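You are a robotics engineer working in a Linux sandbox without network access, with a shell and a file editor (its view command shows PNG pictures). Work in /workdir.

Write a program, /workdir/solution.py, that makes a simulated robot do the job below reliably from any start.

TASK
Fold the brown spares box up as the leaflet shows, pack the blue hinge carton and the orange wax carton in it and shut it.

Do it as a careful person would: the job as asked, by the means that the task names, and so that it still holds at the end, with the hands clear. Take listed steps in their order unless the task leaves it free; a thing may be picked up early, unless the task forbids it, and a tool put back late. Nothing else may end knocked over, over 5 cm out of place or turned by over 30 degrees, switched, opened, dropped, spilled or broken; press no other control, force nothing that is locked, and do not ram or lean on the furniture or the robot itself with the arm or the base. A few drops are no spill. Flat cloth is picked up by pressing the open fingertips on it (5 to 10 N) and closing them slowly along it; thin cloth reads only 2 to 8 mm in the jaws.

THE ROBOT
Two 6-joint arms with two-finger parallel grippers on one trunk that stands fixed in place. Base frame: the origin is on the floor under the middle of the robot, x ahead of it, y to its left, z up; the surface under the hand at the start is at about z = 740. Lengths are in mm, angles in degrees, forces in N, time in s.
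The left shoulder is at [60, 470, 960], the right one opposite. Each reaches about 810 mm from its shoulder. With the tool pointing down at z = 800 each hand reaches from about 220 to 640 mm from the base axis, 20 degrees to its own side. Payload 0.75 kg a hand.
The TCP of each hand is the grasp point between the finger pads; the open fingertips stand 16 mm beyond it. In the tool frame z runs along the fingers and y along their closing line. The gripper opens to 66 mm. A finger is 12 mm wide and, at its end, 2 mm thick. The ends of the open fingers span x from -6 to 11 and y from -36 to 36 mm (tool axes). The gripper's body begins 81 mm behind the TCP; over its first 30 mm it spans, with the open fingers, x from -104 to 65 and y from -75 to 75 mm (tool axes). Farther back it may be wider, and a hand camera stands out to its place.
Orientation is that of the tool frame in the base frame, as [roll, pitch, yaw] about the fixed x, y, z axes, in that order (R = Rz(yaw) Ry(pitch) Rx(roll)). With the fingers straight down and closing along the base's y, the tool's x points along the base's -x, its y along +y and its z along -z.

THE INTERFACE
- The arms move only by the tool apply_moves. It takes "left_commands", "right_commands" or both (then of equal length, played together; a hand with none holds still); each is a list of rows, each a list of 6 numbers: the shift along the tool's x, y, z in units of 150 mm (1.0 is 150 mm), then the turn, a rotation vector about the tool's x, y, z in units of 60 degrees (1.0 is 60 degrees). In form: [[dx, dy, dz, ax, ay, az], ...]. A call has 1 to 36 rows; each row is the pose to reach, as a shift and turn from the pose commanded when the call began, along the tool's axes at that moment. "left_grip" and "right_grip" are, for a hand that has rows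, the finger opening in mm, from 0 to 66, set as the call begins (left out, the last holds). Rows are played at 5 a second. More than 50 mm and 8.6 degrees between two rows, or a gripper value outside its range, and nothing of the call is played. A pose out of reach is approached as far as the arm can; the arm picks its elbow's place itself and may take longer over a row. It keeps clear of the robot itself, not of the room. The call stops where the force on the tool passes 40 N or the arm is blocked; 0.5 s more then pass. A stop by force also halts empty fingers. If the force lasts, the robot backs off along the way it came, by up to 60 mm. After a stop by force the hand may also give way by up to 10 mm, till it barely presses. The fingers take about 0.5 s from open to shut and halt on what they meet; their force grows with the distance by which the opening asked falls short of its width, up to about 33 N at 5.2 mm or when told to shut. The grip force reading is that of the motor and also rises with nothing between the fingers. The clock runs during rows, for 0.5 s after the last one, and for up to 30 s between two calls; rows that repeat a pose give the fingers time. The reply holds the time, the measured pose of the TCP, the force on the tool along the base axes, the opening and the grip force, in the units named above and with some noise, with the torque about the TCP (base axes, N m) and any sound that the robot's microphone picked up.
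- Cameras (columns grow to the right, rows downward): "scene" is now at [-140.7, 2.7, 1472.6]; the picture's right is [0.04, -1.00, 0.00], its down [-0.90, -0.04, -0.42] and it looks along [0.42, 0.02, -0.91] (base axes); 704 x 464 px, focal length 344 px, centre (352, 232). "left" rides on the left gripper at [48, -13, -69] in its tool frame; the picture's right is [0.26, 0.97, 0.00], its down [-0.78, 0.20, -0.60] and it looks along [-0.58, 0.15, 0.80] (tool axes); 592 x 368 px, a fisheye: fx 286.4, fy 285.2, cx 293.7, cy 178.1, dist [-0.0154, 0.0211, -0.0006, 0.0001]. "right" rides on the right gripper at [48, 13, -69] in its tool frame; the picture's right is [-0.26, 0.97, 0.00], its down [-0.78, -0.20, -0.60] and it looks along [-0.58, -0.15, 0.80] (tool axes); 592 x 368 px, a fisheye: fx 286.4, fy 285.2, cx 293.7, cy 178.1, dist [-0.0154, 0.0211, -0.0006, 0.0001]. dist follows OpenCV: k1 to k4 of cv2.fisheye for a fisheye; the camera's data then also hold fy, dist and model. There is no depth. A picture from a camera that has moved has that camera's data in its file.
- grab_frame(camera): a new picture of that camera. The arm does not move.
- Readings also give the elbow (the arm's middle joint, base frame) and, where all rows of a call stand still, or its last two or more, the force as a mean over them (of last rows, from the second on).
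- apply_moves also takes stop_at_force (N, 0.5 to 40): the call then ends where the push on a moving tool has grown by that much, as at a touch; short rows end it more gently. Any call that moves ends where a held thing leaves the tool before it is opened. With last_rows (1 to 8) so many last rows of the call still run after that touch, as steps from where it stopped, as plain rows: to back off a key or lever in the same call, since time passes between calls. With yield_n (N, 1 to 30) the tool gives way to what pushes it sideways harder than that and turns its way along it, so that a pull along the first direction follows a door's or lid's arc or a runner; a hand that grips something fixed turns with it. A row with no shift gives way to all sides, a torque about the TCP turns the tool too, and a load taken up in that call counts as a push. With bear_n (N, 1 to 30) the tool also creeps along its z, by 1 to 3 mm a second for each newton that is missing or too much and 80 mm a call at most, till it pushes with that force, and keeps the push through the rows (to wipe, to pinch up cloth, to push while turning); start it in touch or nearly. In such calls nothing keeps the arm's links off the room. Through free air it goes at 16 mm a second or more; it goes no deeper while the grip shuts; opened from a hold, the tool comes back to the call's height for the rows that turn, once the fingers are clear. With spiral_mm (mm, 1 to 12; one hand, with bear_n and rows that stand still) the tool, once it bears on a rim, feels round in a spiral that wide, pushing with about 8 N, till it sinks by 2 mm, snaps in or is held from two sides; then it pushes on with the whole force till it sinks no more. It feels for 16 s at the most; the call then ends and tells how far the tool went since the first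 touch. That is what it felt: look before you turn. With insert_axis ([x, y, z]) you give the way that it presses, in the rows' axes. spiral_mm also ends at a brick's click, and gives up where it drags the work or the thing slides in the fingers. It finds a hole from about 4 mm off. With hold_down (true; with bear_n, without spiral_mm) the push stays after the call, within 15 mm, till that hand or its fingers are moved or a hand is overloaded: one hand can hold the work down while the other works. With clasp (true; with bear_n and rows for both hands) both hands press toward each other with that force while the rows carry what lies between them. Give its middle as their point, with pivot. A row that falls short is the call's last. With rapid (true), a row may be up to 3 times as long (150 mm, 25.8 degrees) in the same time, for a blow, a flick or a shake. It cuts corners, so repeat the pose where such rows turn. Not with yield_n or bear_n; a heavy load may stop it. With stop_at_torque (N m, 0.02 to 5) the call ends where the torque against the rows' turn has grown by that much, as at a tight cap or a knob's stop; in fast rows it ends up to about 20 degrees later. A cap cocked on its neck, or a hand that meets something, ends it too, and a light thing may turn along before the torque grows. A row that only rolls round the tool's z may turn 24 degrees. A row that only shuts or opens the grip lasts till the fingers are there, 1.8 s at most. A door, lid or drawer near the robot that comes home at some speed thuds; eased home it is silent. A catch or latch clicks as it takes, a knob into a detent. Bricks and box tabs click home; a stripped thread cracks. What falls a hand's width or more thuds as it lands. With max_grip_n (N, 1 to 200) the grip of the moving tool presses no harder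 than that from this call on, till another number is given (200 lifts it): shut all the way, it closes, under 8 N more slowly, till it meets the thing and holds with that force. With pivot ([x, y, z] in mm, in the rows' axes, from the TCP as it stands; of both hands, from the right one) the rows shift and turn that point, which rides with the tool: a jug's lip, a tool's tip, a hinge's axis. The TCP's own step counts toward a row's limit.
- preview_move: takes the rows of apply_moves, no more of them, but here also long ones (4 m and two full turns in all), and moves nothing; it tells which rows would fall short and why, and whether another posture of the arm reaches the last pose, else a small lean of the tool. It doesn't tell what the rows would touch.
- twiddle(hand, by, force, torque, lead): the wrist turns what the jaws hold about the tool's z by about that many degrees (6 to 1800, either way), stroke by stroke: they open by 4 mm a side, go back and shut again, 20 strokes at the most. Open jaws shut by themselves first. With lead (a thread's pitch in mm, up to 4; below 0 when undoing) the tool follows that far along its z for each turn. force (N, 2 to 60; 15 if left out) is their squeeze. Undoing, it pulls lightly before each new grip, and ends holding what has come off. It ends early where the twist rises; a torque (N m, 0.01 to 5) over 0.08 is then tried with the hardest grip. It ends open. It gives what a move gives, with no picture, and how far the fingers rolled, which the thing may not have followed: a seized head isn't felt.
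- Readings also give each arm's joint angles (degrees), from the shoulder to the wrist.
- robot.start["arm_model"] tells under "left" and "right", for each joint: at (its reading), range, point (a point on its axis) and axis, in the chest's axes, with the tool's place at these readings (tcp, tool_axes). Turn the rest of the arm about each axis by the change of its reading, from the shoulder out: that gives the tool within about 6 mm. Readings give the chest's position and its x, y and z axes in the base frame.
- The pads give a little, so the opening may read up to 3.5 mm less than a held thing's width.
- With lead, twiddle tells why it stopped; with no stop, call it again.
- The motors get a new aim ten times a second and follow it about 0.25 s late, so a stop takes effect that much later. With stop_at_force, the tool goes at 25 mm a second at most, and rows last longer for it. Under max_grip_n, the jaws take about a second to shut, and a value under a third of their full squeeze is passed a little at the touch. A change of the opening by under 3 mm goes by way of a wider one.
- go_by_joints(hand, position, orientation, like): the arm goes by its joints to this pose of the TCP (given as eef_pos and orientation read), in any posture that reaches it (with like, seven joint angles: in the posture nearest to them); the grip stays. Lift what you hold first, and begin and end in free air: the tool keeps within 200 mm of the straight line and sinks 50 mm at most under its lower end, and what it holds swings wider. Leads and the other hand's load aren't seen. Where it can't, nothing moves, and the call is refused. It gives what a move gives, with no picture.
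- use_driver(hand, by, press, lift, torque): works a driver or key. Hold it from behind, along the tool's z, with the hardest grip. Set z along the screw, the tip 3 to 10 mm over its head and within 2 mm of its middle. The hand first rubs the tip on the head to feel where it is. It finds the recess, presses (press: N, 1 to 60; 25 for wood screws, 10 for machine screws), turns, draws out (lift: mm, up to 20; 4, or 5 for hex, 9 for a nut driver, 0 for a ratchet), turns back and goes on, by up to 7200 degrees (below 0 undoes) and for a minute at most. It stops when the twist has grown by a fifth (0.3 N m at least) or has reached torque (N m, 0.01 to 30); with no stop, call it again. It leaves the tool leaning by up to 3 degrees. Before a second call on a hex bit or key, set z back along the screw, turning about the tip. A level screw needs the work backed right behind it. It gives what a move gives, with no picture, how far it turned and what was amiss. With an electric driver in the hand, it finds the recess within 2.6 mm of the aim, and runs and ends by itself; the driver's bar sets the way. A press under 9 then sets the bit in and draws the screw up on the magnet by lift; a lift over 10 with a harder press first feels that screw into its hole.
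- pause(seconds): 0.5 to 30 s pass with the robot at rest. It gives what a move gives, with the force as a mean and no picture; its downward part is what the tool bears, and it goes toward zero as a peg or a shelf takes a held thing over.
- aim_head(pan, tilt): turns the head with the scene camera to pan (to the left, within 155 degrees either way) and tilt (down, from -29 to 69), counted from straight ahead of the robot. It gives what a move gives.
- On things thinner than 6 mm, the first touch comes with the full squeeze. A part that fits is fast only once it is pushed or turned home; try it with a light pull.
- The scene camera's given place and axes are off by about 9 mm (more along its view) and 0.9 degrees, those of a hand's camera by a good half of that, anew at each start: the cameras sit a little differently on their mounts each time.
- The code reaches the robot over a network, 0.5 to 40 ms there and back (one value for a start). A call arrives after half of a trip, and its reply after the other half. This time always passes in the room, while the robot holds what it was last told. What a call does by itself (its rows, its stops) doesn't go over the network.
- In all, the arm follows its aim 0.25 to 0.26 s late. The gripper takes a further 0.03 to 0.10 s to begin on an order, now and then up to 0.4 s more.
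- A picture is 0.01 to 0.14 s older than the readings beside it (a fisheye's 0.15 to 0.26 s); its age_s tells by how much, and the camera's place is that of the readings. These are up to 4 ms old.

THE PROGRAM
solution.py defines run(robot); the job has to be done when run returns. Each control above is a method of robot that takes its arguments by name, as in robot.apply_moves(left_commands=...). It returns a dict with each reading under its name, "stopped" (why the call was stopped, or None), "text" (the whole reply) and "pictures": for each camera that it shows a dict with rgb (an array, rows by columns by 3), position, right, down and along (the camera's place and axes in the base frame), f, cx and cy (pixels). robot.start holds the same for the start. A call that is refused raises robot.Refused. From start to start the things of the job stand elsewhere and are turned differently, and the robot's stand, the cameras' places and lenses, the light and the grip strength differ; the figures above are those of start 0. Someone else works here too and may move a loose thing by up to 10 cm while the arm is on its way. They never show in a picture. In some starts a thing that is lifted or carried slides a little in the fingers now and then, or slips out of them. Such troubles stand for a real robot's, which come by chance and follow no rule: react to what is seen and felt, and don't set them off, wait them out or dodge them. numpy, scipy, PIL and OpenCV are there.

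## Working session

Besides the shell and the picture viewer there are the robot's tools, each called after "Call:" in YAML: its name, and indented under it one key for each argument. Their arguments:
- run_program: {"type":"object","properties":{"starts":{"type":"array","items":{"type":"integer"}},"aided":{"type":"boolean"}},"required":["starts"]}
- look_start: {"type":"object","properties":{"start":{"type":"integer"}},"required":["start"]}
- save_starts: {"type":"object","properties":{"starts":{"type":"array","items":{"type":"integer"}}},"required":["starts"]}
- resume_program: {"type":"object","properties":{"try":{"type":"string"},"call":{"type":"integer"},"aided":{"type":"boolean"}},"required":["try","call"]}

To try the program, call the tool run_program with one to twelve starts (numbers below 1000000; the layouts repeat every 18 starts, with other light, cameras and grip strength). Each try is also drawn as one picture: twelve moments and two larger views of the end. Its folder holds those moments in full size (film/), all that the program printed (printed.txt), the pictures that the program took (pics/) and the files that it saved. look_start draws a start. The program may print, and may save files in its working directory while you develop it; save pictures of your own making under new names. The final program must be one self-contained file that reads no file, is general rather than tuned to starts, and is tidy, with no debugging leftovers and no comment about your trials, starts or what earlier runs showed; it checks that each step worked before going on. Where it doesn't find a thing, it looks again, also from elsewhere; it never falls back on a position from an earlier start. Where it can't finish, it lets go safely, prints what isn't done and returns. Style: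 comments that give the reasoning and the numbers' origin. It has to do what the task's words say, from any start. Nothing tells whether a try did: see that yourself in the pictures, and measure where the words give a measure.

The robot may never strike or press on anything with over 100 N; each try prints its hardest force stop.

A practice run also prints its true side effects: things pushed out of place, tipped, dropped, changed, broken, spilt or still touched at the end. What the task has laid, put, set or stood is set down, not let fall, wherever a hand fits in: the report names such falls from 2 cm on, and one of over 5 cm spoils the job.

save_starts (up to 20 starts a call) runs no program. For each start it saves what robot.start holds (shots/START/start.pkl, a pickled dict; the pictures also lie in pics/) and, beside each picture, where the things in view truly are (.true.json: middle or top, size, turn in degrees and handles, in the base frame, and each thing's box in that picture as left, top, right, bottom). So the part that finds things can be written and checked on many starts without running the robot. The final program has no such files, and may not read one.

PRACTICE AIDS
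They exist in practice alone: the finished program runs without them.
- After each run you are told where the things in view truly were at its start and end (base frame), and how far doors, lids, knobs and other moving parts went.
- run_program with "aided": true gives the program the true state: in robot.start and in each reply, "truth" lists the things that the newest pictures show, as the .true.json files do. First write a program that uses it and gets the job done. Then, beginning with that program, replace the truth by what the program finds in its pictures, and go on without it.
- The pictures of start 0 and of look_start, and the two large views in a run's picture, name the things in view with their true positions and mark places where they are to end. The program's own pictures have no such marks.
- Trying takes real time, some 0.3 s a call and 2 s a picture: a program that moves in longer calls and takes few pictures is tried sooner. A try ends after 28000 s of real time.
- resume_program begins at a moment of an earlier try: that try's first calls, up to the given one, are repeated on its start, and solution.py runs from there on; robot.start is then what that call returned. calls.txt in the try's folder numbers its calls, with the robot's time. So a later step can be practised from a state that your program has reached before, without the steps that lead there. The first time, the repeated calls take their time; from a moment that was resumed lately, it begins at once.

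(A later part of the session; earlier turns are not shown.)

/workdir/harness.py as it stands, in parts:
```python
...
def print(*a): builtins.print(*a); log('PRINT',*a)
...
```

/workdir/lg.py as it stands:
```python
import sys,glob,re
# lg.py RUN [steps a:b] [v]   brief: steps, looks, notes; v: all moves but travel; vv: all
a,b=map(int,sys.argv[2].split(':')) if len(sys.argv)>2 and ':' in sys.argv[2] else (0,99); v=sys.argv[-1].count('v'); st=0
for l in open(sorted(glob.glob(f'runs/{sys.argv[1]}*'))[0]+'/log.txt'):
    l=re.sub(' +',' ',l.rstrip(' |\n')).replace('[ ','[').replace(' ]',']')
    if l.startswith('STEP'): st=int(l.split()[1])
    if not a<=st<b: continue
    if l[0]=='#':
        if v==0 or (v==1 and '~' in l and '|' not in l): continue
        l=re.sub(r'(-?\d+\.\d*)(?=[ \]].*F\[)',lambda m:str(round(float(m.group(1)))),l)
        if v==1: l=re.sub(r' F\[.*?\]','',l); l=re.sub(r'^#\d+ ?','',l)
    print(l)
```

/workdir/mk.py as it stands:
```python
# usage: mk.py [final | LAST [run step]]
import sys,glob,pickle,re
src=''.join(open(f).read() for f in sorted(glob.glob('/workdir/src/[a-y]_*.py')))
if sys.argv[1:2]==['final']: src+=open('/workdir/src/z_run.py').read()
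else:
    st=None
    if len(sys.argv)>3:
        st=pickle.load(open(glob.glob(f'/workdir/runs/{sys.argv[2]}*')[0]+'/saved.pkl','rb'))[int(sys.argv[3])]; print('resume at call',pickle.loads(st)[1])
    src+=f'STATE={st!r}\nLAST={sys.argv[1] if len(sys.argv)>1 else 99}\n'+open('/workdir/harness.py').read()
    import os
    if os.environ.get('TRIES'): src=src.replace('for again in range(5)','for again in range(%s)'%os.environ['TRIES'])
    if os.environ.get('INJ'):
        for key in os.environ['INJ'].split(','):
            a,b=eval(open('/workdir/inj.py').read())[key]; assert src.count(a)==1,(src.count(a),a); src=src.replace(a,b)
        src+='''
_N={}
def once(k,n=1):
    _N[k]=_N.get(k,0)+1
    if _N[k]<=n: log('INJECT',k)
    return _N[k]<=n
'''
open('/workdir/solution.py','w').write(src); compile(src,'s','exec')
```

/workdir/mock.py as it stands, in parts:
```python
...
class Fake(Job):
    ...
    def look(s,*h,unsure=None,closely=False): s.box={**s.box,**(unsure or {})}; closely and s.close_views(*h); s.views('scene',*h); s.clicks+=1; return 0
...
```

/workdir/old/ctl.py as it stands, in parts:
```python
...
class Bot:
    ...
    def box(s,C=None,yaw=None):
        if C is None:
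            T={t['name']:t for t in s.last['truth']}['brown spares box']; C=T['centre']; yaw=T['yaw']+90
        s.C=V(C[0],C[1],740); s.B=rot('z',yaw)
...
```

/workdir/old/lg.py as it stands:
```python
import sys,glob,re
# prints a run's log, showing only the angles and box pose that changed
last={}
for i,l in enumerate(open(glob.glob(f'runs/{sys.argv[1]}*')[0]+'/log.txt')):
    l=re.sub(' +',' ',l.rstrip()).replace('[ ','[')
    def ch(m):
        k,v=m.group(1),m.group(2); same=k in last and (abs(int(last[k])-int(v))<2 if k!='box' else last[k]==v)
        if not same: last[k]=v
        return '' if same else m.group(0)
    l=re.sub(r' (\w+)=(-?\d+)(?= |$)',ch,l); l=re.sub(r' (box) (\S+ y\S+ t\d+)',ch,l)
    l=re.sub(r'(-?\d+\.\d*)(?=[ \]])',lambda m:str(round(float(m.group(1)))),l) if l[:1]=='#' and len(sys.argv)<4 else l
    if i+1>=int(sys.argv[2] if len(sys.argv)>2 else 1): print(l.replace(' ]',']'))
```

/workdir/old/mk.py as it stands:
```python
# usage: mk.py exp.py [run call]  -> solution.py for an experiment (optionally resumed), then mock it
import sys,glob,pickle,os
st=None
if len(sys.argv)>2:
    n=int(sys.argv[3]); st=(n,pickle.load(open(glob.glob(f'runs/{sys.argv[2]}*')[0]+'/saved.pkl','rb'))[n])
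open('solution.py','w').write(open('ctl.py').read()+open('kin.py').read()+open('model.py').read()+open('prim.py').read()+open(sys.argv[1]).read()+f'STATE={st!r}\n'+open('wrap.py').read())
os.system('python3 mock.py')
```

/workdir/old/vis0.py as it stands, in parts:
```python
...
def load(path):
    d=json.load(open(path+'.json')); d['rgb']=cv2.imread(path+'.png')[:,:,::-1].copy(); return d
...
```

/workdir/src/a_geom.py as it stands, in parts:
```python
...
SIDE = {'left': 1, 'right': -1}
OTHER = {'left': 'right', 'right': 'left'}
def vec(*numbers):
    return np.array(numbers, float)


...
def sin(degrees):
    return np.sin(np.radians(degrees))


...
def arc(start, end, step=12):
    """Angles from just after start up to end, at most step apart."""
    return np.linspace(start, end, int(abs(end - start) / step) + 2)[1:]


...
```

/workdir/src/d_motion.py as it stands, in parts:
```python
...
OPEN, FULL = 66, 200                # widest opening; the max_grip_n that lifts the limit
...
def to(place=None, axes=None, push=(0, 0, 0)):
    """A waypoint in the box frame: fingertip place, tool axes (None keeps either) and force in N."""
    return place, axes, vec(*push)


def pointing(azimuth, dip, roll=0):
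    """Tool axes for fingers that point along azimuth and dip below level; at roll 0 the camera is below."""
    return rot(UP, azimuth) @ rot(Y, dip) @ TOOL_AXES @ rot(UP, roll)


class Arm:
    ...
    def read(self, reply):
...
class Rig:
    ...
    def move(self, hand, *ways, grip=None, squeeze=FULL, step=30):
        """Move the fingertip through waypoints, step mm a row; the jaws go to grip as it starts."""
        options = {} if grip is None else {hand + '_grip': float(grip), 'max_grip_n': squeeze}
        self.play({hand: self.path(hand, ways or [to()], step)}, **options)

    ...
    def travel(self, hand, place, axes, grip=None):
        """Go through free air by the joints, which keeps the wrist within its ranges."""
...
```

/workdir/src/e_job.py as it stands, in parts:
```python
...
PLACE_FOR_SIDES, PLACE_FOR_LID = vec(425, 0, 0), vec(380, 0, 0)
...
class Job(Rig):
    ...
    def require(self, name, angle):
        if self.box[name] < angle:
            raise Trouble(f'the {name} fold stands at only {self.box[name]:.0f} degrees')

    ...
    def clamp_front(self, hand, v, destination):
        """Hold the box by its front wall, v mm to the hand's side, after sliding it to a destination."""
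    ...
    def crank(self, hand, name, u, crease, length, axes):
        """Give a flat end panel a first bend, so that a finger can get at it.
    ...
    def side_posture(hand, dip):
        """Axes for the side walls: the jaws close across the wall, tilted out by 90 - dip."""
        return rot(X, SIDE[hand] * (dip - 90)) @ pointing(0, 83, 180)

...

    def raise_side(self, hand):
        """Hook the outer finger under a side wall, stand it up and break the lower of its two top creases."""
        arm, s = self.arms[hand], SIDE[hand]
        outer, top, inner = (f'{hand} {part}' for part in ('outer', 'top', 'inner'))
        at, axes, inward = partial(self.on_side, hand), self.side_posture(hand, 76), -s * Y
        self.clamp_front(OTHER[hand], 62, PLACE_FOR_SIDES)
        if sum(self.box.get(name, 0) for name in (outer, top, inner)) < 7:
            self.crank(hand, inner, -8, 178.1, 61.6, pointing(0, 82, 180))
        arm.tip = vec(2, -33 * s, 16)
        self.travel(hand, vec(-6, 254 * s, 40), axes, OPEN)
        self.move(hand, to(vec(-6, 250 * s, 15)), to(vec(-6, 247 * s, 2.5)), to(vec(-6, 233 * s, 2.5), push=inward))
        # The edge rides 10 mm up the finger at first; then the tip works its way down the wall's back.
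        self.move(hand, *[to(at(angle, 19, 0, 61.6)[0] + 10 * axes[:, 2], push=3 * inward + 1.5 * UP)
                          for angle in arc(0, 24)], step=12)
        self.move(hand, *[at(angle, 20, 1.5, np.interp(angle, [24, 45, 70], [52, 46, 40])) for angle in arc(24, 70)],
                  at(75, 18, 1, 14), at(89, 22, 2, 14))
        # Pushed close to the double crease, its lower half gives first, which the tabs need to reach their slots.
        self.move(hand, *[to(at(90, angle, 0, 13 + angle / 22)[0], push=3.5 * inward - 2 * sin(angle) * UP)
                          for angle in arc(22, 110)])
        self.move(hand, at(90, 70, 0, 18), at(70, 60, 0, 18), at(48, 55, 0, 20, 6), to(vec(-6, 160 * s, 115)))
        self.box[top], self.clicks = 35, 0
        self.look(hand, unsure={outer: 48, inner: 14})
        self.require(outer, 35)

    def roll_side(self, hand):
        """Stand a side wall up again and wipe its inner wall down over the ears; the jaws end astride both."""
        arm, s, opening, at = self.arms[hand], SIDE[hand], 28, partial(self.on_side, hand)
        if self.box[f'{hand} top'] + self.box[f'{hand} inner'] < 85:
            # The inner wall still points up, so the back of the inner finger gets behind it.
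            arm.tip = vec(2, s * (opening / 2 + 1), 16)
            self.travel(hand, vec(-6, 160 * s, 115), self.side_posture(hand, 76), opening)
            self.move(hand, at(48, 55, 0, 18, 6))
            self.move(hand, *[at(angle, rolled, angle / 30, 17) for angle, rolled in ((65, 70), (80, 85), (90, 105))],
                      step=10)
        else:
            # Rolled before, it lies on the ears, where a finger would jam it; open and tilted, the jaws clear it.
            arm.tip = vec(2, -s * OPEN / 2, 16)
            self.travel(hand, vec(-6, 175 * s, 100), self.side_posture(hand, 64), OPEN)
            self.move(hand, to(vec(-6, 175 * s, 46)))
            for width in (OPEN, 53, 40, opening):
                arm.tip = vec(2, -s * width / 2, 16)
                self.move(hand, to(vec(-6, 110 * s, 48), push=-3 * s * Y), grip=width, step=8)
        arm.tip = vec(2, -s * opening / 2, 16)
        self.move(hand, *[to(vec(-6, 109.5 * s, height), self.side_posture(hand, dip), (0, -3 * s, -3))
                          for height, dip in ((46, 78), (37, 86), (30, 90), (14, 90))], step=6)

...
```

View /workdir/v/a.png

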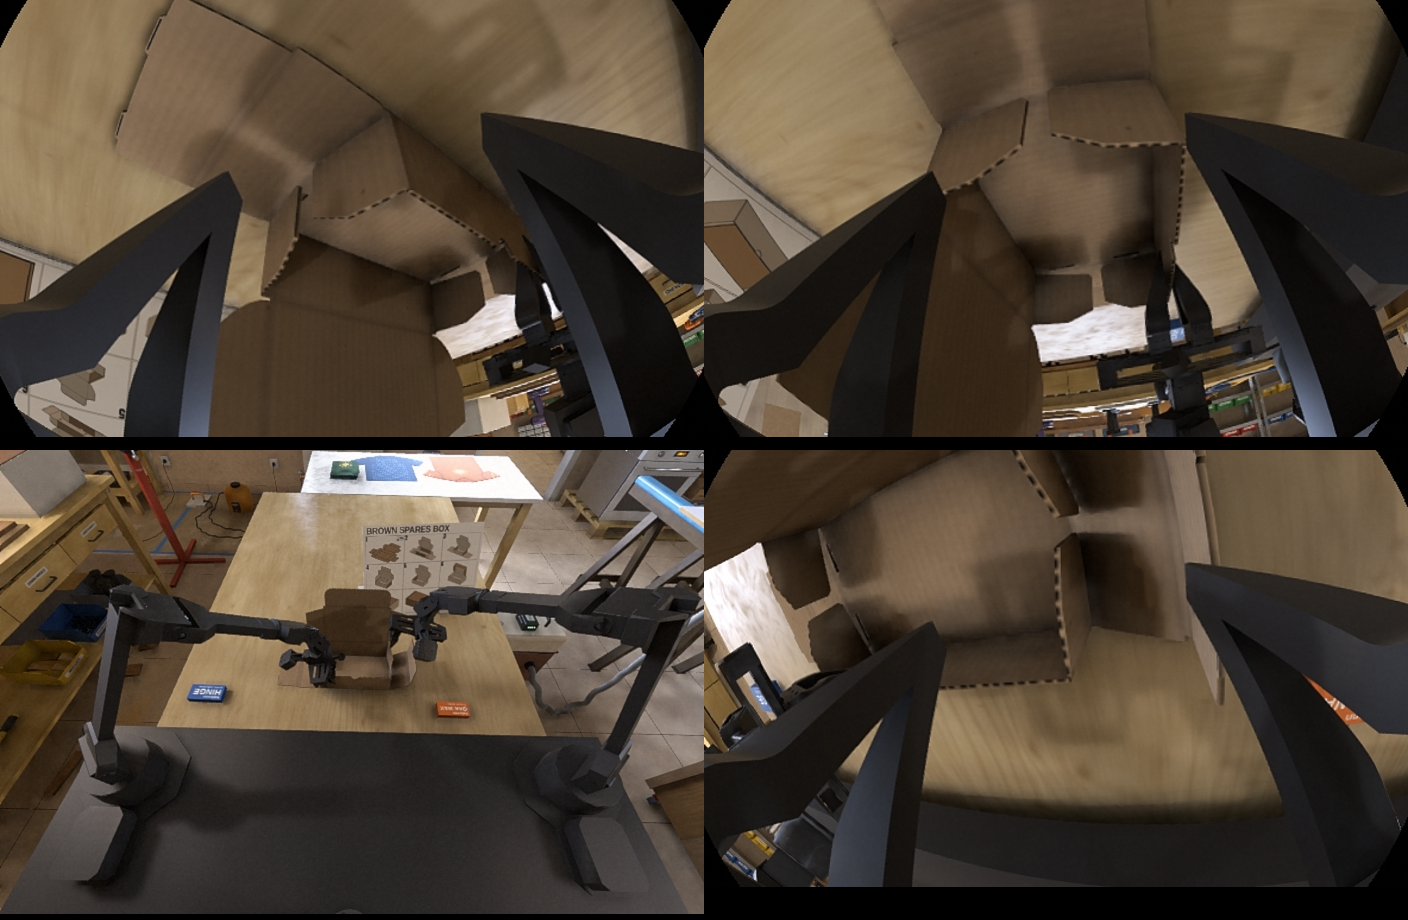

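```bash
cd /workdir && python3 lg.py 086_start38 10:11 vv | grep raise_side | head -12; echo; python3 lg.py 086_start37 10:11 vv | grep raise_side; python3 - <<'E'
import pickle,glob
src=open('harness.py').read()
import numpy as np
for r in ['086_start38','086_start37','086_start36','086_start35','086_start34','086_start31','085_start29','085_start30','085_start32','085_start33']:
    taken,looks=pickle.load(open(f'runs/{r}/pics.pkl','rb'))
    for l in looks:
        if l['unsure'].get('right front ear')==80 or l['unsure'].get('right outer')==48:
            t=l['truth']; print(r,l['n'],{''.join(w[0] for w in k.split()):round(t[k],1) for k in ('front','back','right front ear','right back ear','left front ear','left back ear','right outer','tilt')})
E
```

```text
#292~raise_side:9 R[-4 -254 39] e[2 0 -2] F[11 7 -6] w66.0/0
#293 raise_side:10 R[-3 -237 2] e[3 -4 -1] F[-10 -10 5] w66.0/0 | x=430
#294 raise_side:12 R[-4 -213 64] e[1 3 3] F[0 -2 -8] w66.0/0 | ri=24 rt=10 ro=16
#295 raise_side:14 R[-5 -107 84] e[1 -1 -1] F[-8 -11 2] w66.0/0 | ri=71 rt=30 ro=47 rfe=87
#296 raise_side:17 R[-7 -76 67] e[-1 8 6] F[-6 -7 8] w65.4/0 | ri=86 rt=29 ro=67 rfe=88 rbe=92
#297 raise_side:19 R[-8 -163 114] e[-2 -3 -1] F[1 1 -7] w66.0/0 | ri=43 rt=13 ro=30 rfe=85 rbe=79
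#322~raise_side:9 R[-6 -254 40] e[0 0 0] F[-9 -5 3] w66.0/0 | ro=28
#323 raise_side:10 R[-3 -238 2] e[3 -4 -1] F[-11 -12 8] w64.6/0 | ri=54 rt=18 ro=30
#324 raise_side:12 R[-4 -210 62] e[0 6 1] F[0 -1 -9] w65.8/0 | ri=44 rt=14 ro=51 rfe=87 rbe=82
#325 raise_side:14 R[-8 -100 83] e[-2 6 -2] F[-9 -11 2] w66.0/0 | ri=78 rt=23 ro=53
#326 raise_side:17 R[-8 -73 66] e[-2 11 5] F[-2 -3 9] w65.4/0 | ri=88 rt=27 ro=71 rbe=91
#327 raise_side:19 R[-5 -160 114] e[1 0 -1] F[0 0 -8] w66.0/0 | ri=46 rt=13 ro=33 rfe=85 rbe=79

#312~raise_side:9 R[-4 -254 40] e[2 0 0] F[11 7 -6] w65.9/0
#313 raise_side:10 R[-4 -237 2] e[2 -4 -1] F[-10 -9 4] w65.9/0 | x=429
#314 raise_side:12 R[-3 -212 64] e[2 4 3] F[3 1 -8] w65.9/0 | ro=16 ri=24 rt=11
#315 raise_side:14 R[-7 -105 84] e[-1 0 -1] F[-9 -11 1] w65.9/0 | rfe=90 rbe=90 ro=89 ri=16 rt=5
#316 raise_side:17 R[-6 -77 64] e[0 7 3] F[0 -3 7] w65.9/0 | y=0 back=85 ri=23 rt=80
#317 raise_side:19 R[-6 -161 116] e[0 -1 1] F[0 0 -8] w65.9/0 | rfe=87 rbe=82 ro=46 ri=12 rt=38
086_start38 283 {'f': 90.5, 'b': 83.9, 'rfe': 81.7, 'rbe': 79.2, 'lfe': 81.4, 'lbe': 81.7, 'ro': 0.0, 't': 0}
086_start38 300 {'f': 89.9, 'b': 83.8, 'rfe': 84.8, 'rbe': 79.2, 'lfe': 81.4, 'lbe': 81.7, 'ro': 29.1, 't': 0}
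086_start38 330 {'f': 89.8, 'b': 83.5, 'rfe': 85.2, 'rbe': 79.2, 'lfe': 81.4, 'lbe': 81.7, 'ro': 32.4, 't': 0}
086_start38 360 {'f': 90.9, 'b': 83.1, 'rfe': 86.9, 'rbe': 79.2, 'lfe': 81.3, 'lbe': 81.6, 'ro': 34.3, 't': 0}
086_start38 390 {'f': 90.3, 'b': 82.7, 'rfe': 86.2, 'rbe': 79.2, 'lfe': 81.3, 'lbe': 81.6, 'ro': 34.8, 't': 0}
086_start37 303 {'f': 90.1, 'b': 87.3, 'rfe': 81.3, 'rbe': 80.6, 'lfe': 82.0, 'lbe': 80.3, 'ro': 0.0, 't': 0}
086_start37 320 {'f': 89.8, 'b': 85.2, 'rfe': 86.6, 'rbe': 82.1, 'lfe': 82.0, 'lbe': 80.3, 'ro': 45.7, 't': 0}
086_start36 313 {'f': 90.7, 'b': 84.6, 'rfe': 83.1, 'rbe': 80.5, 'lfe': 81.9, 'lbe': 80.6, 'ro': 0.4, 't': 0}
086_start36 330 {'f': 90.7, 'b': 84.2, 'rfe': 87.6, 'rbe': 81.4, 'lfe': 81.8, 'lbe': 80.5, 'ro': 46.5, 't': 0}
086_start35 282 {'f': 89.9, 'b': 83.4, 'rfe': 82.4, 'rbe': 79.7, 'lfe': 82.3, 'lbe': 81.0, 'ro': 0.1, 't': 0}
086_start35 299 {'f': 89.8, 'b': 84.0, 'rfe': 86.6, 'rbe': 81.2, 'lfe': 82.3, 'lbe': 81.0, 'ro': 46.1, 't': 0}
086_start34 284 {'f': 90.3, 'b': 82.9, 'rfe': 81.6, 'rbe': 79.4, 'lfe': 81.6, 'lbe': 81.2, 'ro': 0.1, 't': 0}
086_start34 301 {'f': 90.1, 'b': 84.4, 'rfe': 87.0, 'rbe': 81.5, 'lfe': 81.6, 'lbe': 81.2, 'ro': 46.1, 't': 0}
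086_start31 302 {'f': 90.1, 'b': 85.9, 'rfe': 81.2, 'rbe': 80.6, 'lfe': 82.6, 'lbe': 81.4, 'ro': 0.0, 't': 0}
086_start31 319 {'f': 90.1, 'b': 84.6, 'rfe': 86.9, 'rbe': 81.6, 'lfe': 82.6, 'lbe': 81.3, 'ro': 45.6, 't': 0}
085_start29 288 {'f': 90.6, 'b': 83.6, 'rfe': 83.1, 'rbe': 80.9, 'lfe': 83.0, 'lbe': 82.5, 'ro': 0.0, 't': 0}
085_start29 305 {'f': 90.3, 'b': 84.0, 'rfe': 87.2, 'rbe': 81.4, 'lfe': 83.0, 'lbe': 82.5, 'ro': 46.8, 't': 0}
085_start30 305 {'f': 90.2, 'b': 84.2, 'rfe': 83.0, 'rbe': 81.0, 'lfe': 82.3, 'lbe': 81.3, 'ro': 0.1, 't': 0}
085_start30 322 {'f': 90.2, 'b': 84.2, 'rfe': 87.1, 'rbe': 81.5, 'lfe': 82.3, 'lbe': 81.3, 'ro': 46.6, 't': 0}
085_start32 281 {'f': 90.2, 'b': 82.3, 'rfe': 81.6, 'rbe': 80.4, 'lfe': 82.8, 'lbe': 81.3, 'ro': 0.2, 't': 0}
085_start32 298 {'f': 90.0, 'b': 83.8, 'rfe': 86.9, 'rbe': 81.2, 'lfe': 82.8, 'lbe': 81.3, 'ro': 46.8, 't': 0}
085_start33 281 {'f': 89.9, 'b': 83.0, 'rfe': 81.3, 'rbe': 81.6, 'lfe': 82.9, 'lbe': 80.7, 'ro': 0.3, 't': 0}
085_start33 298 {'f': 89.7, 'b': 84.1, 'rfe': 86.6, 'rbe': 81.7, 'lfe': 82.9, 'lbe': 80.7, 'ro': 46.9, 't': 0}
```

```bash
cd /workdir && cp src/e_job.py old/e_job_086.py && python3 - <<'E'
from rp import rp
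s=open('src/e_job.py').read()
a=s.index('    def raise_side(self, hand):'); b=s.index('    def roll_side(self, hand):')
new='''    def hook_side(self, hand):
        """Hook the outer finger under the edge of a side wall and stand it up; half of that angle stays."""
        s, at, axes = SIDE[hand], partial(self.on_side, hand), self.side_posture(hand, 76)
        self.travel(hand, vec(-6, 254 * s, 40), axes, OPEN)
        self.move(hand, to(vec(-6, 250 * s, 15)), to(vec(-6, 247 * s, 2.5)), to(vec(-6, 233 * s, 2.5), push=-s * Y))
        # The edge stays 10 mm up the finger. Made to slide under load, it could stick and buckle the wall.
        self.move(hand, *[to(at(angle, 19, 0, 61.6)[0] + 10 * axes[:, 2], push=(0, -3 * s, 1.5))
                          for angle in arc(0, 24)], step=12)
        self.move(hand, *[at(angle, 20, 1.5, 52) for angle in arc(24, 88)])
        self.move(hand, *[at(angle, 15, 0, 52) for angle in arc(88, 36, 15)])
        self.look(hand, unsure={f'{hand} outer': 43, f'{hand} inner': 13})
        self.require(f'{hand} outer', 25)

    def raise_side(self, hand):
        """Stand a side wall up and break the lower of its two top creases."""
        arm, s, at = self.arms[hand], SIDE[hand], partial(self.on_side, hand)
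        outer, top, inner = (f'{hand} {part}' for part in ('outer', 'top', 'inner'))
        self.clamp_front(OTHER[hand], 62, PLACE_FOR_SIDES)
        slope = sum(self.box.get(name, 0) for name in (outer, top, inner))
        if slope < 7:
            self.crank(hand, inner, -8, 178.1, 61.6, pointing(0, 82, 180))
        arm.tip = vec(2, -33 * s, 16)
        if slope < 50:
            self.hook_side(hand)
        else:
            self.travel(hand, vec(-6, 210 * s, 115), self.side_posture(hand, 76), OPEN)
        start, rolled = self.box[outer], self.box.get(top, 0) + self.box[inner]
        self.move(hand, at(start, rolled, 0, 14, 18))
        self.move(hand, *[at(angle, rolled + 6, 2, 14) for angle in arc(start, 89)])
        # Pushed close to the double crease, its lower half gives first, which the tabs need to reach their slots.
        self.move(hand, *[to(at(90, angle, 0, 13 + angle / 22)[0], push=(0, -3.5 * s, -2 * sin(angle)))
                          for angle in arc(rolled + 8, 110)])
        self.move(hand, at(90, 70, 0, 18), at(70, 60, 0, 18), at(48, 55, 0, 20, 6), to(vec(-6, 160 * s, 115)))
        self.box[top], self.clicks = 35, 0
        self.look(hand, unsure={outer: 48, inner: 14})
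        self.require(outer, 40)

'''
open('src/e_job.py','w').write(s[:a]+new+s[b:])
m=open('mk.py').read()
if 'FIRST' not in m:
    m=m.replace("    if os.environ.get('INJ'):","    if os.environ.get('FIRST'): src=src.replace('vars(job).update(J)','vars(job).update(J); first='+os.environ['FIRST'])\n    if os.environ.get('INJ'):")
    open('mk.py','w').write(m)
E
grep -n "def arc" -A6 src/a_geom.py; cat inj.py; grep -n "def follow" -A45 src/c_vision.py; cat mock.py | head -70
```

```text
90:def arc(start, end, step=12):
91-    """Angles from just after start up to end, at most step apart."""
92-    return np.linspace(start, end, int(abs(end - start) / step) + 2)[1:]
93-
94-
95-class Trouble(Exception):
96-    """A step did not work out."""
{
'redo':("                step()\n","                if once('redo'): raise Trouble('injected')\n                step()\n"),
'flapout':("        self.move(hand, *map(swung, arc(start, 71, 5)), step=2.5)\n",
"""        if once('flapout'):
            self.move(hand, *map(swung, arc(start, 72, 5)), step=2.5); self.call('pause',seconds=15);  self.move(hand, *map(swung, arc(72, 50, 5)), step=2.5); raise Trouble('injected')
        self.move(hand, *map(swung, arc(start, 71, 5)), step=2.5)
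"""),
}265:def follow(views, expected, unsure):
266-    """Fit the box where it is expected; while that fits poorly, also nearby, and as far off as someone
267-    may have moved it. That search goes by the panels whose folds are known."""
268-    sure = []
269-    for name, (parent, _) in PANELS.items():
270-        if parent is None or parent in sure and name not in unsure:
271-            sure.append(name)
272-    best = fit_box(views, expected, unsure)
273-    for good, reach, swing in ((0.75, 24, 6), (0.6, 136, 40)):
274-        if best[1] < good:
275-            moved = search_place(views, expected, reach, swing, sure)
276-            best = max(best, fit_box(views, moved, unsure), key=lambda fit: fit[1])
277-    return best
278-
279-
280-# ----------------------------------------------------------------------------- finding the cartons
281-
282-# Each carton's hand, its size, and the weights on log R, G, B that tell it from wood and board,
283-# with about half of its difference from them as the threshold.
284-CARTONS = {'blue hinge carton': ('left', vec(100, 52, 19), (-1, 0, 1.15), 0.58),
285-           'orange wax carton': ('right', vec(90, 45, 18), (1.1, -1, 0), 0.27)}
286-CELL = 2.0                          # mm per cell of the top view
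287-
288-
289-def find_carton(view, name, box, base=TABLE):
290-    """The carton's x, y and yaw if it lies flat at height base, and how well its outline fits (0 to 1).
291-
292-    The picture is redrawn as a top view of the plane of the carton's top. There the carton
293-    covers its top face and its foot as seen through that plane."""
294-    _, size, weights, threshold = CARTONS[name]
295-    corner, top, eye = vec(170, -660), base + size[2], view.pose[0]
296-    cells = np.stack(np.meshgrid(np.arange(280), np.arange(660)), -1)
297-    points = np.dstack([corner + cells * CELL, np.full(cells.shape[:2], top)])
298-    colour = np.log(view.rgb + np.float32(5)) @ np.float32(weights)
299-    colour = cv2.remap(colour, view.pixels(points).astype(np.float32), None, cv2.INTER_LINEAR)
300-    sparse = points[::2, ::2].reshape(-1, 3)
301-    visible = (view.open_to(sparse) & ~Shape(box).hides(eye, sparse)).reshape(330, 140).repeat(2, 0).repeat(2, 1)
302-    if not visible.any():
303-        return None, 0
304-    distance = np.linalg.norm(points - box_frame(box)[0], axis=-1)
305-    near_box = visible & (distance <= np.median(distance[visible]))       # mostly table and board
306-    colour = (colour - np.median(colour[near_box])) / threshold
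307-    # Closing joins the mask up over the carton's white print.
308-    mask = cv2.morphologyEx((visible & (colour > 1)).astype(np.uint8), cv2.MORPH_CLOSE, np.ones((5, 5)))
309-    face = np.array([(1, 1), (1, -1), (-1, -1), (-1, 1)]) * size[:2] / 2
310-
"""Kinematic stand-in: checks reach, joint limits and clearances of the whole plan for a layout."""
exec(open('/workdir/dv.py').read())
from scipy.spatial import cKDTree
import functools
_m=open('/workdir/model.py').read(); exec(_m[_m.index('def _boxpts'):_m.index('def pdist')].replace('def hand(','@functools.lru_cache(None)\ndef handpts('))
def pdist(P,sh,i):
    Q=(P-sh.shifts[i])@sh.turns[i]; return np.hypot(np.maximum(-depth_in(NAMES[i],Q),0),Q[:,2]-1.5)-1.5
def here():
    f=sys._getframe(1); o=[]
    while f:
        if f.f_code.co_filename.endswith('e_job.py') or f.f_code.co_name=='travel': o.append(f'{f.f_code.co_name}:{f.f_lineno-f.f_code.co_firstlineno}')
        f=f.f_back
    return o
class Mock:
    class Refused(Exception): pass
    def __init__(s,n):
        s.start=pickle.load(open(f'/workdir/shots/{n}/start.pkl','rb')); s.T={}
        for c in ('scene','left','right'): s.T.update({t['name']:t for t in json.load(open(f'/workdir/shots/{n}/pics/000_{c}.true.json'))['things']})
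        s.st=dict(s.start); s.n=s.pics=0; s.q={h:jq(s.st,h) for h in SIDE}; s.c={h:tool_pose(h,s.q[h]) for h in SIDE}; s.held={}
        s.cart={k:dict(x=s.T[k]['centre'][0],y=s.T[k]['centre'][1],yaw=s.T[k]['yaw']) for k in CARTONS}
    def check(s,h,W):
        if not hasattr(s,'job'): return
        job=s.job; sh=Shape(job.box); w=s.st[h+'_grip_width']; p,R=s.c[h]; q=s.q[h]; free=W is not None and s.free
        def note(k,d): W[k]=min(W.get(k,99),round(float(d)))
        if q[1]>70 or q[2]>178 or q[2]<12 or q[4]>126 or q[4]<-105 or abs(q[3])>175 or abs(q[5])>175: W['limit']=q.round()
        pts={n:P@R.T+p for n,P in handpts(round(w),h).items()}
        for n,P in pts.items():
            d=np.hypot(np.maximum(P[:,0]-176,0),np.maximum(abs(P[:,2]-812)-23,0)).min()
            if d<8: note(n+'-chest',d)
            if n[0]!='f' and P[:,2].min()<748: note(n+'-table',P[:,2].min()-740)
            if P[:,0].max()>610 : note(n+'-far',610-P[:,0].max()); W['at']=P[P[:,0].argmax()].round()
            for k,c in s.cart.items():
                if k in s.held: continue
                Q=(P-box_frame(c)[0])@box_frame(c)[1]-(0,0,9); d=np.linalg.norm(np.maximum(abs(Q)-CARTONS[k][1]/2,0),axis=1).min()
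                if d<(4 if any(w in s.at for w in ('pick','park','pack','set_down')) else 20): note(n+'-'+k[:4],d)
            if free:
                for i in range(len(NAMES)):
                    d=pdist(P,sh,i).min()
                    if d<8: note(n+'-'+NAMES[i],d)
        for k in s.held:
            c=compose(s.c[CARTONS[k][0]],s.held[k]); z=CARTONS[k][1]/2; P=_boxpts((-z[0],z[0]),(-z[1],z[1]),(0,2*z[2]))@c[1].T+c[0]
            for i in range(1,len(NAMES)):
                d=pdist(P,sh,i).min()
                if d<6: note(k[:4]+'-'+NAMES[i],d)
        o=OTHER[h]; B=np.vstack(list(handpts(round(s.st[o+'_grip_width']),o).values()))[::3]@s.c[o][1].T+s.c[o][0]
        d=cKDTree(B).query(np.vstack(list(pts.values()))[::3],distance_upper_bound=30)[0].min()
        if d<25: note('HANDS',d)
    def finish(s,h,W):
        if W: print(' ',s.n,h[0],s.at,*[f'{k} {v}' for k,v in W.items()])
        p,R=s.c[h]; s.st[h+'_eef_pos']=list(p); s.st[h+'_orientation']=list(Rotation.from_matrix(R).as_euler('xyz',degrees=True)); s.st[h+'_joint angles']=list(np.insert(s.q[h],2,0))
    def apply_moves(s,**k):
        s.n+=1; s.st=dict(s.st); json.dumps(k); s.at=' '.join(here()[:3]); s.free=any(w in s.at for w in ('travel','pack','carry'))
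        for h in SIDE:
            rows=k.get(h+'_commands'); W={}
            if rows is None: continue
            if h+'_grip' in k:
                g=k[h+'_grip']; m=k.get('max_grip_n'); name=[n for n in CARTONS if CARTONS[n][0]==h][0]
                if name in s.held: c=compose(s.c[h],s.held.pop(name)); s.cart[name]=dict(x=c[0][0],y=c[0][1],yaw=np.degrees(np.arctan2(c[1][1,0],c[1][0,0])))
                if (g,m)==(30,20): g=CARTONS[name][1][1]; s.held[name]=relative(s.c[h],box_frame(s.cart[name]))
                s.st[h+'_grip_width']=60 if m==12 else 55.7 if (g,m)==(44,200) else max(g,1.9)
            p0,R0=s.c[h]
            for r in rows:
                c=p0+R0@np.array(r[:3])*150,R0@turn(60*np.array(r[3:])); assert steps_needed(s.c[h],c,50,8.6)==1
                q=joints_for(h,c,s.q[h])
                if np.abs(q-s.q[h]).max()>25: W['jump']=q.round()
                s.c[h]=c; s.q[h]=q; s.check(h,W)
            s.finish(h,W)
        s.st['t']+=0.5+0.2*len(k.get('left_commands') or k['right_commands']); return s.st
    def go_by_joints(s,hand,position,orientation,like):
        s.n+=1; s.at='BYJ '+' '.join(here()[:3]); s.free=True; W={}
```

```bash
cd /workdir && python3 mock.py 14 2 2>&1 | tail -25; python3 mk.py 14 086_start38 11 && FIRST=10 python3 mk.py 14 086_start38 11; grep -n "first=10" solution.py | cut -c1-100
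```

```text
  71 l set_down:7 put_aside:6 park:7 f+-blue 4
  106 r set_down:7 put_aside:6 park:7 f--oran 3
  148 r travel:13 fold_back:21 d405-far -41 at [ 645. -296.  919.]
  149 r travel:13 fold_back:21 d405-far -33 at [ 633. -221.  870.] rail-far -17 f+-far -7 cam-far -23
  150 r travel:13 fold_back:21 cam-far -24 at [ 634. -227.  856.]
  151 r BYJ travel:16 fold_back:21 cam-far -24 at [ 634. -227.  856.]
  152 r fold_back:22 cam-far -24 at [ 627. -141.  828.]
  153 r fold_back:25 cam-far -12 at [ 615. -146.  859.]
  154 r fold_back:26 cam-far -5 at [ 615. -146.  859.]
  194 l travel:13 fold_ears:21 rail-far -39 at [631. 320. 987.] d405-far -24 wrist-far -21
  195 l BYJ travel:16 fold_ears:21 rail-far -39 at [631. 320. 987.] d405-far -24 wrist-far -21
  196 l fold_ears:22 rail-far -39 at [631. 292. 932.] d405-far -23 wrist-far -21
  197 l fold_ears:24 rail-far -21 at [617. 228. 858.] d405-far -5 wrist-far -2
  236 r travel:13 fold_ears:21 rail-far -39 at [ 631. -320.  987.] d405-far -24 wrist-far -21
  237 r BYJ travel:16 fold_ears:21 rail-far -39 at [ 631. -320.  987.] d405-far -24 wrist-far -21
  238 r fold_ears:22 rail-far -39 at [ 631. -292.  932.] d405-far -23 wrist-far -21
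  239 r fold_ears:24 rail-far -21 at [ 617. -228.  858.] d405-far -5 wrist-far -2
  275 r raise_side:17 HANDS 20
  325 l raise_side:17 HANDS 20
layout 2 348 calls 80 pics 692 s
resume at call 390
resume at call 390
1820:        first,r.n,A,J=pickle.loads(STATE); vars(job).update(J); first=10
```

Call:
resume_program:
  try: "086_start38"
  call: 390
  aided: true

```text
start 38: the program ran to its end; ended at 1274 s after 376 calls; force stops 2, the hardest at 47 N; side effects: none; picture: runs/087_start38/film.png
truly, at the start (base frame, mm): brown spares box middle [301.0, -116.0, 741.0], turned -73.0 degrees; blue hinge carton middle [240.0, 282.0, 749.0], turned -167.0 degrees; brown spares box inside top [305.0, -115.0, 743.0], turned -73.0 degrees; orange wax carton middle [247.0, -415.0, 749.0], turned 42.0 degrees; brown spares box right inner wall middle [363.0, -316.0, 741.0], turned to 0.0 degrees (shut 90.0, open 0.0); brown spares box right wall top middle [353.0, -283.0, 741.0], turned to 0.0 degrees (shut 90.0, open 0.0); brown spares box right outer wall middle [342.0, -250.0, 741.0], turned to 0.0 degrees (shut 90.0, open 0.0); brown spares box right front ear middle [248.0, -273.0, 741.0], turned to -0.0 degrees (shut 90.0, open 0.0); brown spares box left back ear middle [354.0, 41.0, 741.0], turned to 0.0 degrees (shut 90.0, open 0.0); brown spares box right back ear middle [433.0, -216.0, 741.0], turned to 0.0 degrees (shut 90.0, open 0.0); brown spares box left lid wing middle [453.0, 57.0, 741.0], turned to 0.0 degrees (shut 90.0, open 0.0); brown spares box left outer wall middle [260.0, 18.0, 741.0], turned to 0.0 degrees (shut 90.0, open 0.0); brown spares box left wall top middle [249.0, 51.0, 741.0], turned to 0.0 degrees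 (shut 90.0, open 0.0); brown spares box left inner wall middle [239.0, 84.0, 741.0], turned to 0.0 degrees (shut 90.0, open 0.0); brown spares box back wall middle [395.0, -87.0, 741.0], turned to -0.0 degrees (shut 90.0, open 0.0); brown spares box lid middle [487.0, -58.0, 741.0], turned to -0.0 degrees (shut 90.0, open 0.0)
truly, at the end (base frame, mm): brown spares box middle [425.0, -9.0, 741.0], turned -90.0 degrees; blue hinge carton middle [329.0, 437.0, 749.0], turned 89.0 degrees; brown spares box inside top [429.0, -9.0, 743.0], turned -90.0 degrees; orange wax carton middle [293.0, -292.0, 749.0], turned 89.0 degrees; brown spares box right wall top middle [425.0, -157.0, 794.0], turned to 34.3 degrees (shut 90.0, open 0.0); brown spares box right inner wall middle [425.0, -128.0, 806.0], turned to 78.9 degrees (shut 90.0, open 0.0); brown spares box left inner wall middle [426.0, 200.0, 743.0], turned to 0.2 degrees (shut 90.0, open 0.0); brown spares box right lid wing middle [498.0, -130.0, 871.0], turned to -2.6 degrees (shut 90.0, open 0.0); brown spares box left lid wing middle [498.0, 111.0, 871.0], turned to -0.0 degrees (shut 90.0, open 0.0); brown spares box left wall top middle [426.0, 166.0, 742.0], turned to -0.1 degrees (shut 90.0, open 0.0); brown spares box right outer wall middle [425.0, -137.0, 766.0], turned to 51.3 degrees (shut 90.0, open 0.0); brown spares box right front ear middle [389.0, -115.0, 771.0], turned to 87.7 degrees (shut 90.0, open 0.0); brown spares box left front ear middle [389.0, 101.0, 771.0], turned to 80.8 degrees (shut 90.0, open 0.0); brown spares box left outer wall middle [426.0, 131.0, 742.0], turned to 0.7 degrees (shut 90.0, open 0.0); brown spares box left back ear middle [464.0, 100.0, 773.0], turned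 to 81.1 degrees (shut 90.0, open 0.0); brown spares box tuck flap middle [501.0, -10.0, 962.0], turned to -0.0 degrees (shut 90.0, open 0.0)
truly, parts that move: brown spares box right inner wall turns from 90 (shut) to 0 (open) degrees: 0 at the start, 0 to 131.4 on the way, 78.9 at the end; brown spares box right wall top turns from 90 (shut) to 0 (open) degrees: 0 at the start, -1.1 to 60.4 on the way, 34.3 at the end; brown spares box right outer wall turns from 90 (shut) to 0 (open) degrees: 0 at the start, -1.9 to 90.5 on the way, 51.3 at the end; brown spares box right front ear turns from 90 (shut) to 0 (open) degrees: -0 at the start, -63.9 to 147.1 on the way, 87.7 at the end; brown spares box left back ear turns from 90 (shut) to 0 (open) degrees: 0 at the start, -77.6 to 147.3 on the way, 81.1 at the end; brown spares box right back ear turns from 90 (shut) to 0 (open) degrees: 0 at the start, -77.6 to 142.7 on the way, 84.9 at the end; brown spares box left lid wing turns from 90 (shut) to 0 (open) degrees: 0 at the start, 0 to 0.3 on the way, -0 at the end; brown spares box left outer wall turns from 90 (shut) to 0 (open) degrees: 0 at the start, -0.2 to 2.8 on the way, 0.7 at the end
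Trying to raise the right wall: the right outer fold stands at only 37 degrees
Trying to lock the right wall: the right outer fold stands at only 49 degrees
Trying to lock the right wall: the right outer fold stands at only 42 degrees
Trying to lock the right wall: the right outer fold stands at only 49 degrees
Trying to lock the right wall: the right outer fold stands at only 49 degrees
Trying to lock the right wall: the right outer fold stands at only 50 degrees
gave up lock the right wall
```

```bash
cd /workdir; python3 lg.py 087_start38 10:12 v | head -100 | cut -c1-140
```

```text
STEP 10 raise the right wall after call 390 t=703
~raise_side:12 R[-3 -210 117] e[2 0 2] w66.0/0 | x=432 y=-4 yaw=1 lfe=81 ri=49 front=90 rt=13 rw=-2 lbe=82 ro=35 rfe=86 rbe=79 back=83
BYJ 391 right travel
raise_side:14 R[-7 -179 60] e[-1 0 0] w66.0/0
raise_side:15 R[-7 -97 77] e[-1 -2 -1] w66.0/0 | ri=66 rt=19 ro=82 rfe=89 rbe=88
raise_side:17 R[-8 -76 65] e[-2 8 4] w66.0/0 | ri=84 rt=25 ro=90 rbe=90
raise_side:19 R[-5 -160 113] e[1 0 -2] w66.0/0 | ri=49 rt=13 ro=41 rfe=87 rbe=79
LOOK0 #399 [428.1 -0.9 1.2] err [-4.3 3.1 0.3] rfe=80/87 ro=37/41 rt=35/13 ri=32/49
PRINT Trying to raise the right wall: the right outer fold stands at only 37 degrees
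BYJ 400 right back_off
back_off:14 R[-4 -129 123] e[1 0 0] w66.0/0
back_off:15 R[-4 -129 123] e[1 0 0] w66.0/0
BYJ 404 left back_off
let_go:6 L[-66 63 32] e[0 0 1] w2.0/21
let_go:7 L[-99 91 97] e[3 -2 -1] w30.0/0
LOOK1 #412 [430.1 -1.7 0.9] err [-2.2 2.3 0.1] rfe=80/87 ro=38/41 rt=35/13 ri=31/49
LOOK2 #417 [428.5 -1.3 1.3] err [-3.9 2.7 0.5] rfe=80/87 rt=35/13 ri=31/49
clamp_front:12 L[-68 62 30] e[-1 0 -2] w43.9/0
clamp_front:13 L[-67 62 28] e[-1 0 -4] w2.0/21
clamp_front:20 L[-67 62 28] e[-1 0 -4] w2.0/21
raise_side:14 R[-5 -173 63] e[1 0 -2] w66.0/0
raise_side:15 R[-5 -94 76] e[2 -2 0] w66.0/0 | ri=64 rt=18 ro=88 rfe=90 rbe=89
raise_side:17 R[-7 -75 65] e[-1 9 4] w66.0/0 | ri=84 rt=25 ro=90
raise_side:19 R[-6 -159 117] e[0 1 2] w66.0/0 | ri=49 rt=13 ro=43 rfe=87 rbe=79
LOOK3 #428 [427.9 -0.3 1.3] err [-3.9 3.1 0.2] rfe=80/87 ro=43/43 rt=35/13 ri=23/49
STEP 11 lock the right wall after call 428 t=761
roll_side:7 R[-7 -152 74] e[-1 2 0] w27.9/0 | ri=56 rt=15
roll_side:8 R[-5 -85 62] e[1 -1 -1] w28.1/0 | ri=92 rt=28 ro=90 rfe=90 rbe=90
roll_side:19 R[-4 -110 14] e[2 0 0] w23.9/4 | y=-1 yaw=2 ri=126 rt=37
lock_side:11 R[-16 -99 12] e[-10 6 -12] w24.8/18 | y=-5 yaw=1 tilt=4 ri=130 rt=32 lo=2
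lock_side:12 R[-16 -99 14] e[-10 6 -10] w25.1/5
lock_side:13 R[-16 -100 5] e[-10 6 -4] w25.2/5 | x=431 tilt=2
lock_side:15 R[-16 -99 5] e[-10 6 -5] w25.0/21
lock_side:18 R[-17 -101 9] e[-11 4 -13] w24.7/20
lock_side:11 R[-17 -101 11] e[-11 4 -13] w24.4/20 | y=-7 tilt=4
lock_side:12 R[-16 -101 13] e[-10 4 -10] w24.8/5
lock_side:13 R[-15 -100 5] e[-9 6 -5] w25.0/5 | tilt=2
lock_side:15 R[-15 -100 5] e[-9 6 -5] w24.4/20
lock_side:18 R[-16 -101 13] e[-10 4 -9] w24.4/20 | tilt=5
lock_side:11 R[-17 -102 14] e[-11 3 -10] w24.2/19 | back=84
lock_side:12 R[-17 -102 15] e[-11 3 -9] w24.4/5
lock_side:13 R[-15 -100 6] e[-9 5 -4] w24.6/5 | tilt=2
lock_side:15 R[-15 -100 5] e[-9 5 -5] w24.2/20
lock_side:18 R[-16 -101 10] e[-10 4 -12] w24.1/20 | ri=131
lock_side:11 R[-16 -101 12] e[-10 4 -12] w24.1/20 | tilt=4
lock_side:12 R[-15 -100 14] e[-9 5 -10] w24.3/5 | yaw=1
lock_side:13 R[-14 -99 4] e[-8 7 -6] w24.4/5 | y=-4 tilt=0
lock_side:15 R[-13 -100 4] e[-7 6 -6] w22.4/17 | ri=130 rt=35
lock_side:18 R[-12 -105 11] e[-6 0 -11] w11.6/11 | x=433 tilt=2 ri=125 rt=51
lock_side:11 R[-11 -106 13] e[-5 -1 -11] w8.5/20 | yaw=2 ri=122 rt=58
lock_side:12 R[-8 -105 15] e[-2 0 -9] w9.4/4 | x=435 y=-3 tilt=4
lock_side:13 R[-11 -104 4] e[-6 1 -6] w9.1/4 | x=432 tilt=0 ri=119 rt=60
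lock_side:15 R[-10 -105 4] e[-4 1 -6] w10.7/1
lock_side:18 R[-10 -104 16] e[-4 1 -6] w10.0/3 | rt=58
lock_side:11 R[-10 -104 17] e[-4 1 -7] w8.3/21 | ri=121
lock_side:12 R[-10 -104 18] e[-4 1 -6] w8.8/6 | rt=60
lock_side:13 R[-8 -103 7] e[-2 2 -3] w9.2/4 | y=-1 ri=119
lock_side:15 R[-11 -103 4] e[-4 2 -6] w10.7/1 | ri=121 rt=57
lock_side:18 R[-11 -104 14] e[-5 1 -8] w11.2/2 | y=-2 yaw=1
lock_side:19 R[-9 -102 17] e[-3 3 -3] w30.6/1 | ri=117 rt=47
lock_side:20 R[-4 -105 91] e[2 0 1] w30.2/0 | x=430 ri=79 rt=34 ro=52 rfe=88 rbe=84
LOOK4 #469 [426.4 -0.3 0.9] err [-4. 2.7 0.1] rbe=90/84 ro=49/51 rt=90/34 ri=90/79
PRINT Trying to lock the right wall: the right outer fold stands at only 49 degrees
BYJ 470 right back_off
back_off:14 R[-81 -289 190] e[0 0 0] w66.0/0
back_off:15 R[-81 -289 190] e[0 0 0] w66.0/0
BYJ 474 left back_off
let_go:6 L[-67 62 25] e[0 0 0] w2.0/21
let_go:7 L[-102 90 93] e[0 -3 1] w30.0/0
LOOK5 #482 [427.6 -1.1 0.8] err [-3. 1.9 0.] rbe=90/84 ro=49/51 rt=90/34 ri=20/79
LOOK6 #487 [427.1 -0.4 1.6] err [-3.6 2.7 0.7] rbe=90/84 rt=90/34 ri=20/79
clamp_front:12 L[-68 63 29] e[-1 1 -2] w43.9/0
clamp_front:13 L[-67 63 29] e[-1 1 -3] w2.0/21
clamp_front:20 L[-67 63 29] e[0 1 -3] w2.0/21
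roll_side:14 R[-5 -173 48] e[1 2 2] w66.0/0
roll_side:17 R[-6 -109 49] e[0 1 1] w66.0/0 | ro=90 rfe=90
roll_side:17 R[-3 -108 50] e[3 2 2] w53.3/1 | x=433
roll_side:17 R[-4 -107 51] e[2 3 3] w40.7/1 | y=-0 yaw=2
roll_side:17 R[-3 -107 52] e[3 3 4] w28.1/1
roll_side:19 R[-8 -106 12] e[-2 4 -2] w30.6/0 | ri=113 rt=45 ro=89
lock_side:11 R[-14 -103 14] e[-8 2 -10] w8.5/20 | tilt=2 ri=122 rt=58 ro=90
lock_side:12 R[-14 -104 15] e[-8 1 -9] w8.8/5 | ri=120 rt=59
lock_side:13 R[-14 -104 4] e[-8 1 -6] w9.1/4 | tilt=0
lock_side:15 R[-13 -103 4] e[-7 2 -6] w9.9/2
lock_side:18 R[-12 -103 13] e[-6 2 -9] w10.3/2 | rt=58
lock_side:11 R[-11 -103 15] e[-5 2 -9] w8.5/17 | tilt=2
lock_side:12 R[-10 -103 16] e[-4 2 -8] w8.8/5 | rt=59
lock_side:13 R[-9 -102 6] e[-3 4 -4] w9.1/5 | x=434 tilt=0
lock_side:15 R[-11 -102 4] e[-4 3 -6] w8.8/19
lock_side:18 R[-11 -103 17] e[-5 2 -5] w8.3/19 | x=433 tilt=2 ri=122 rt=58
lock_side:11 R[-12 -104 17] e[-6 1 -7] w8.3/18
lock_side:12 R[-12 -104 18] e[-6 1 -6] w8.8/5 | ri=120 rt=59
lock_side:13 R[-10 -104 7] e[-4 2 -3] w9.1/4 | tilt=0
lock_side:15 R[-12 -103 4] e[-6 2 -6] w10.1/8 | rt=57 back=86
STOP 513 stopped in row 1 (right hand): the held thing left the tool; the commanded pose is now the
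BYJ 513 left go_on
STOP 514 stopped (right hand): the held thing left the tool; the commanded pose is now the measured
BYJ 514 right go_on
lock_side:18 R[-7 -104 23] e[-1 1 1] w10.7/7 | y=-3 ri=123 rt=54
lock_side:11 R[-6 -105 23] e[0 0 -1] w8.5/16 | rt=57Traceback (most recent call last):
  File "/workdir/lg.py", line 12, in <module>
    print(l)
    ~~~~~^^^
BrokenPipeError: [Errno 32] Broken pipe
```

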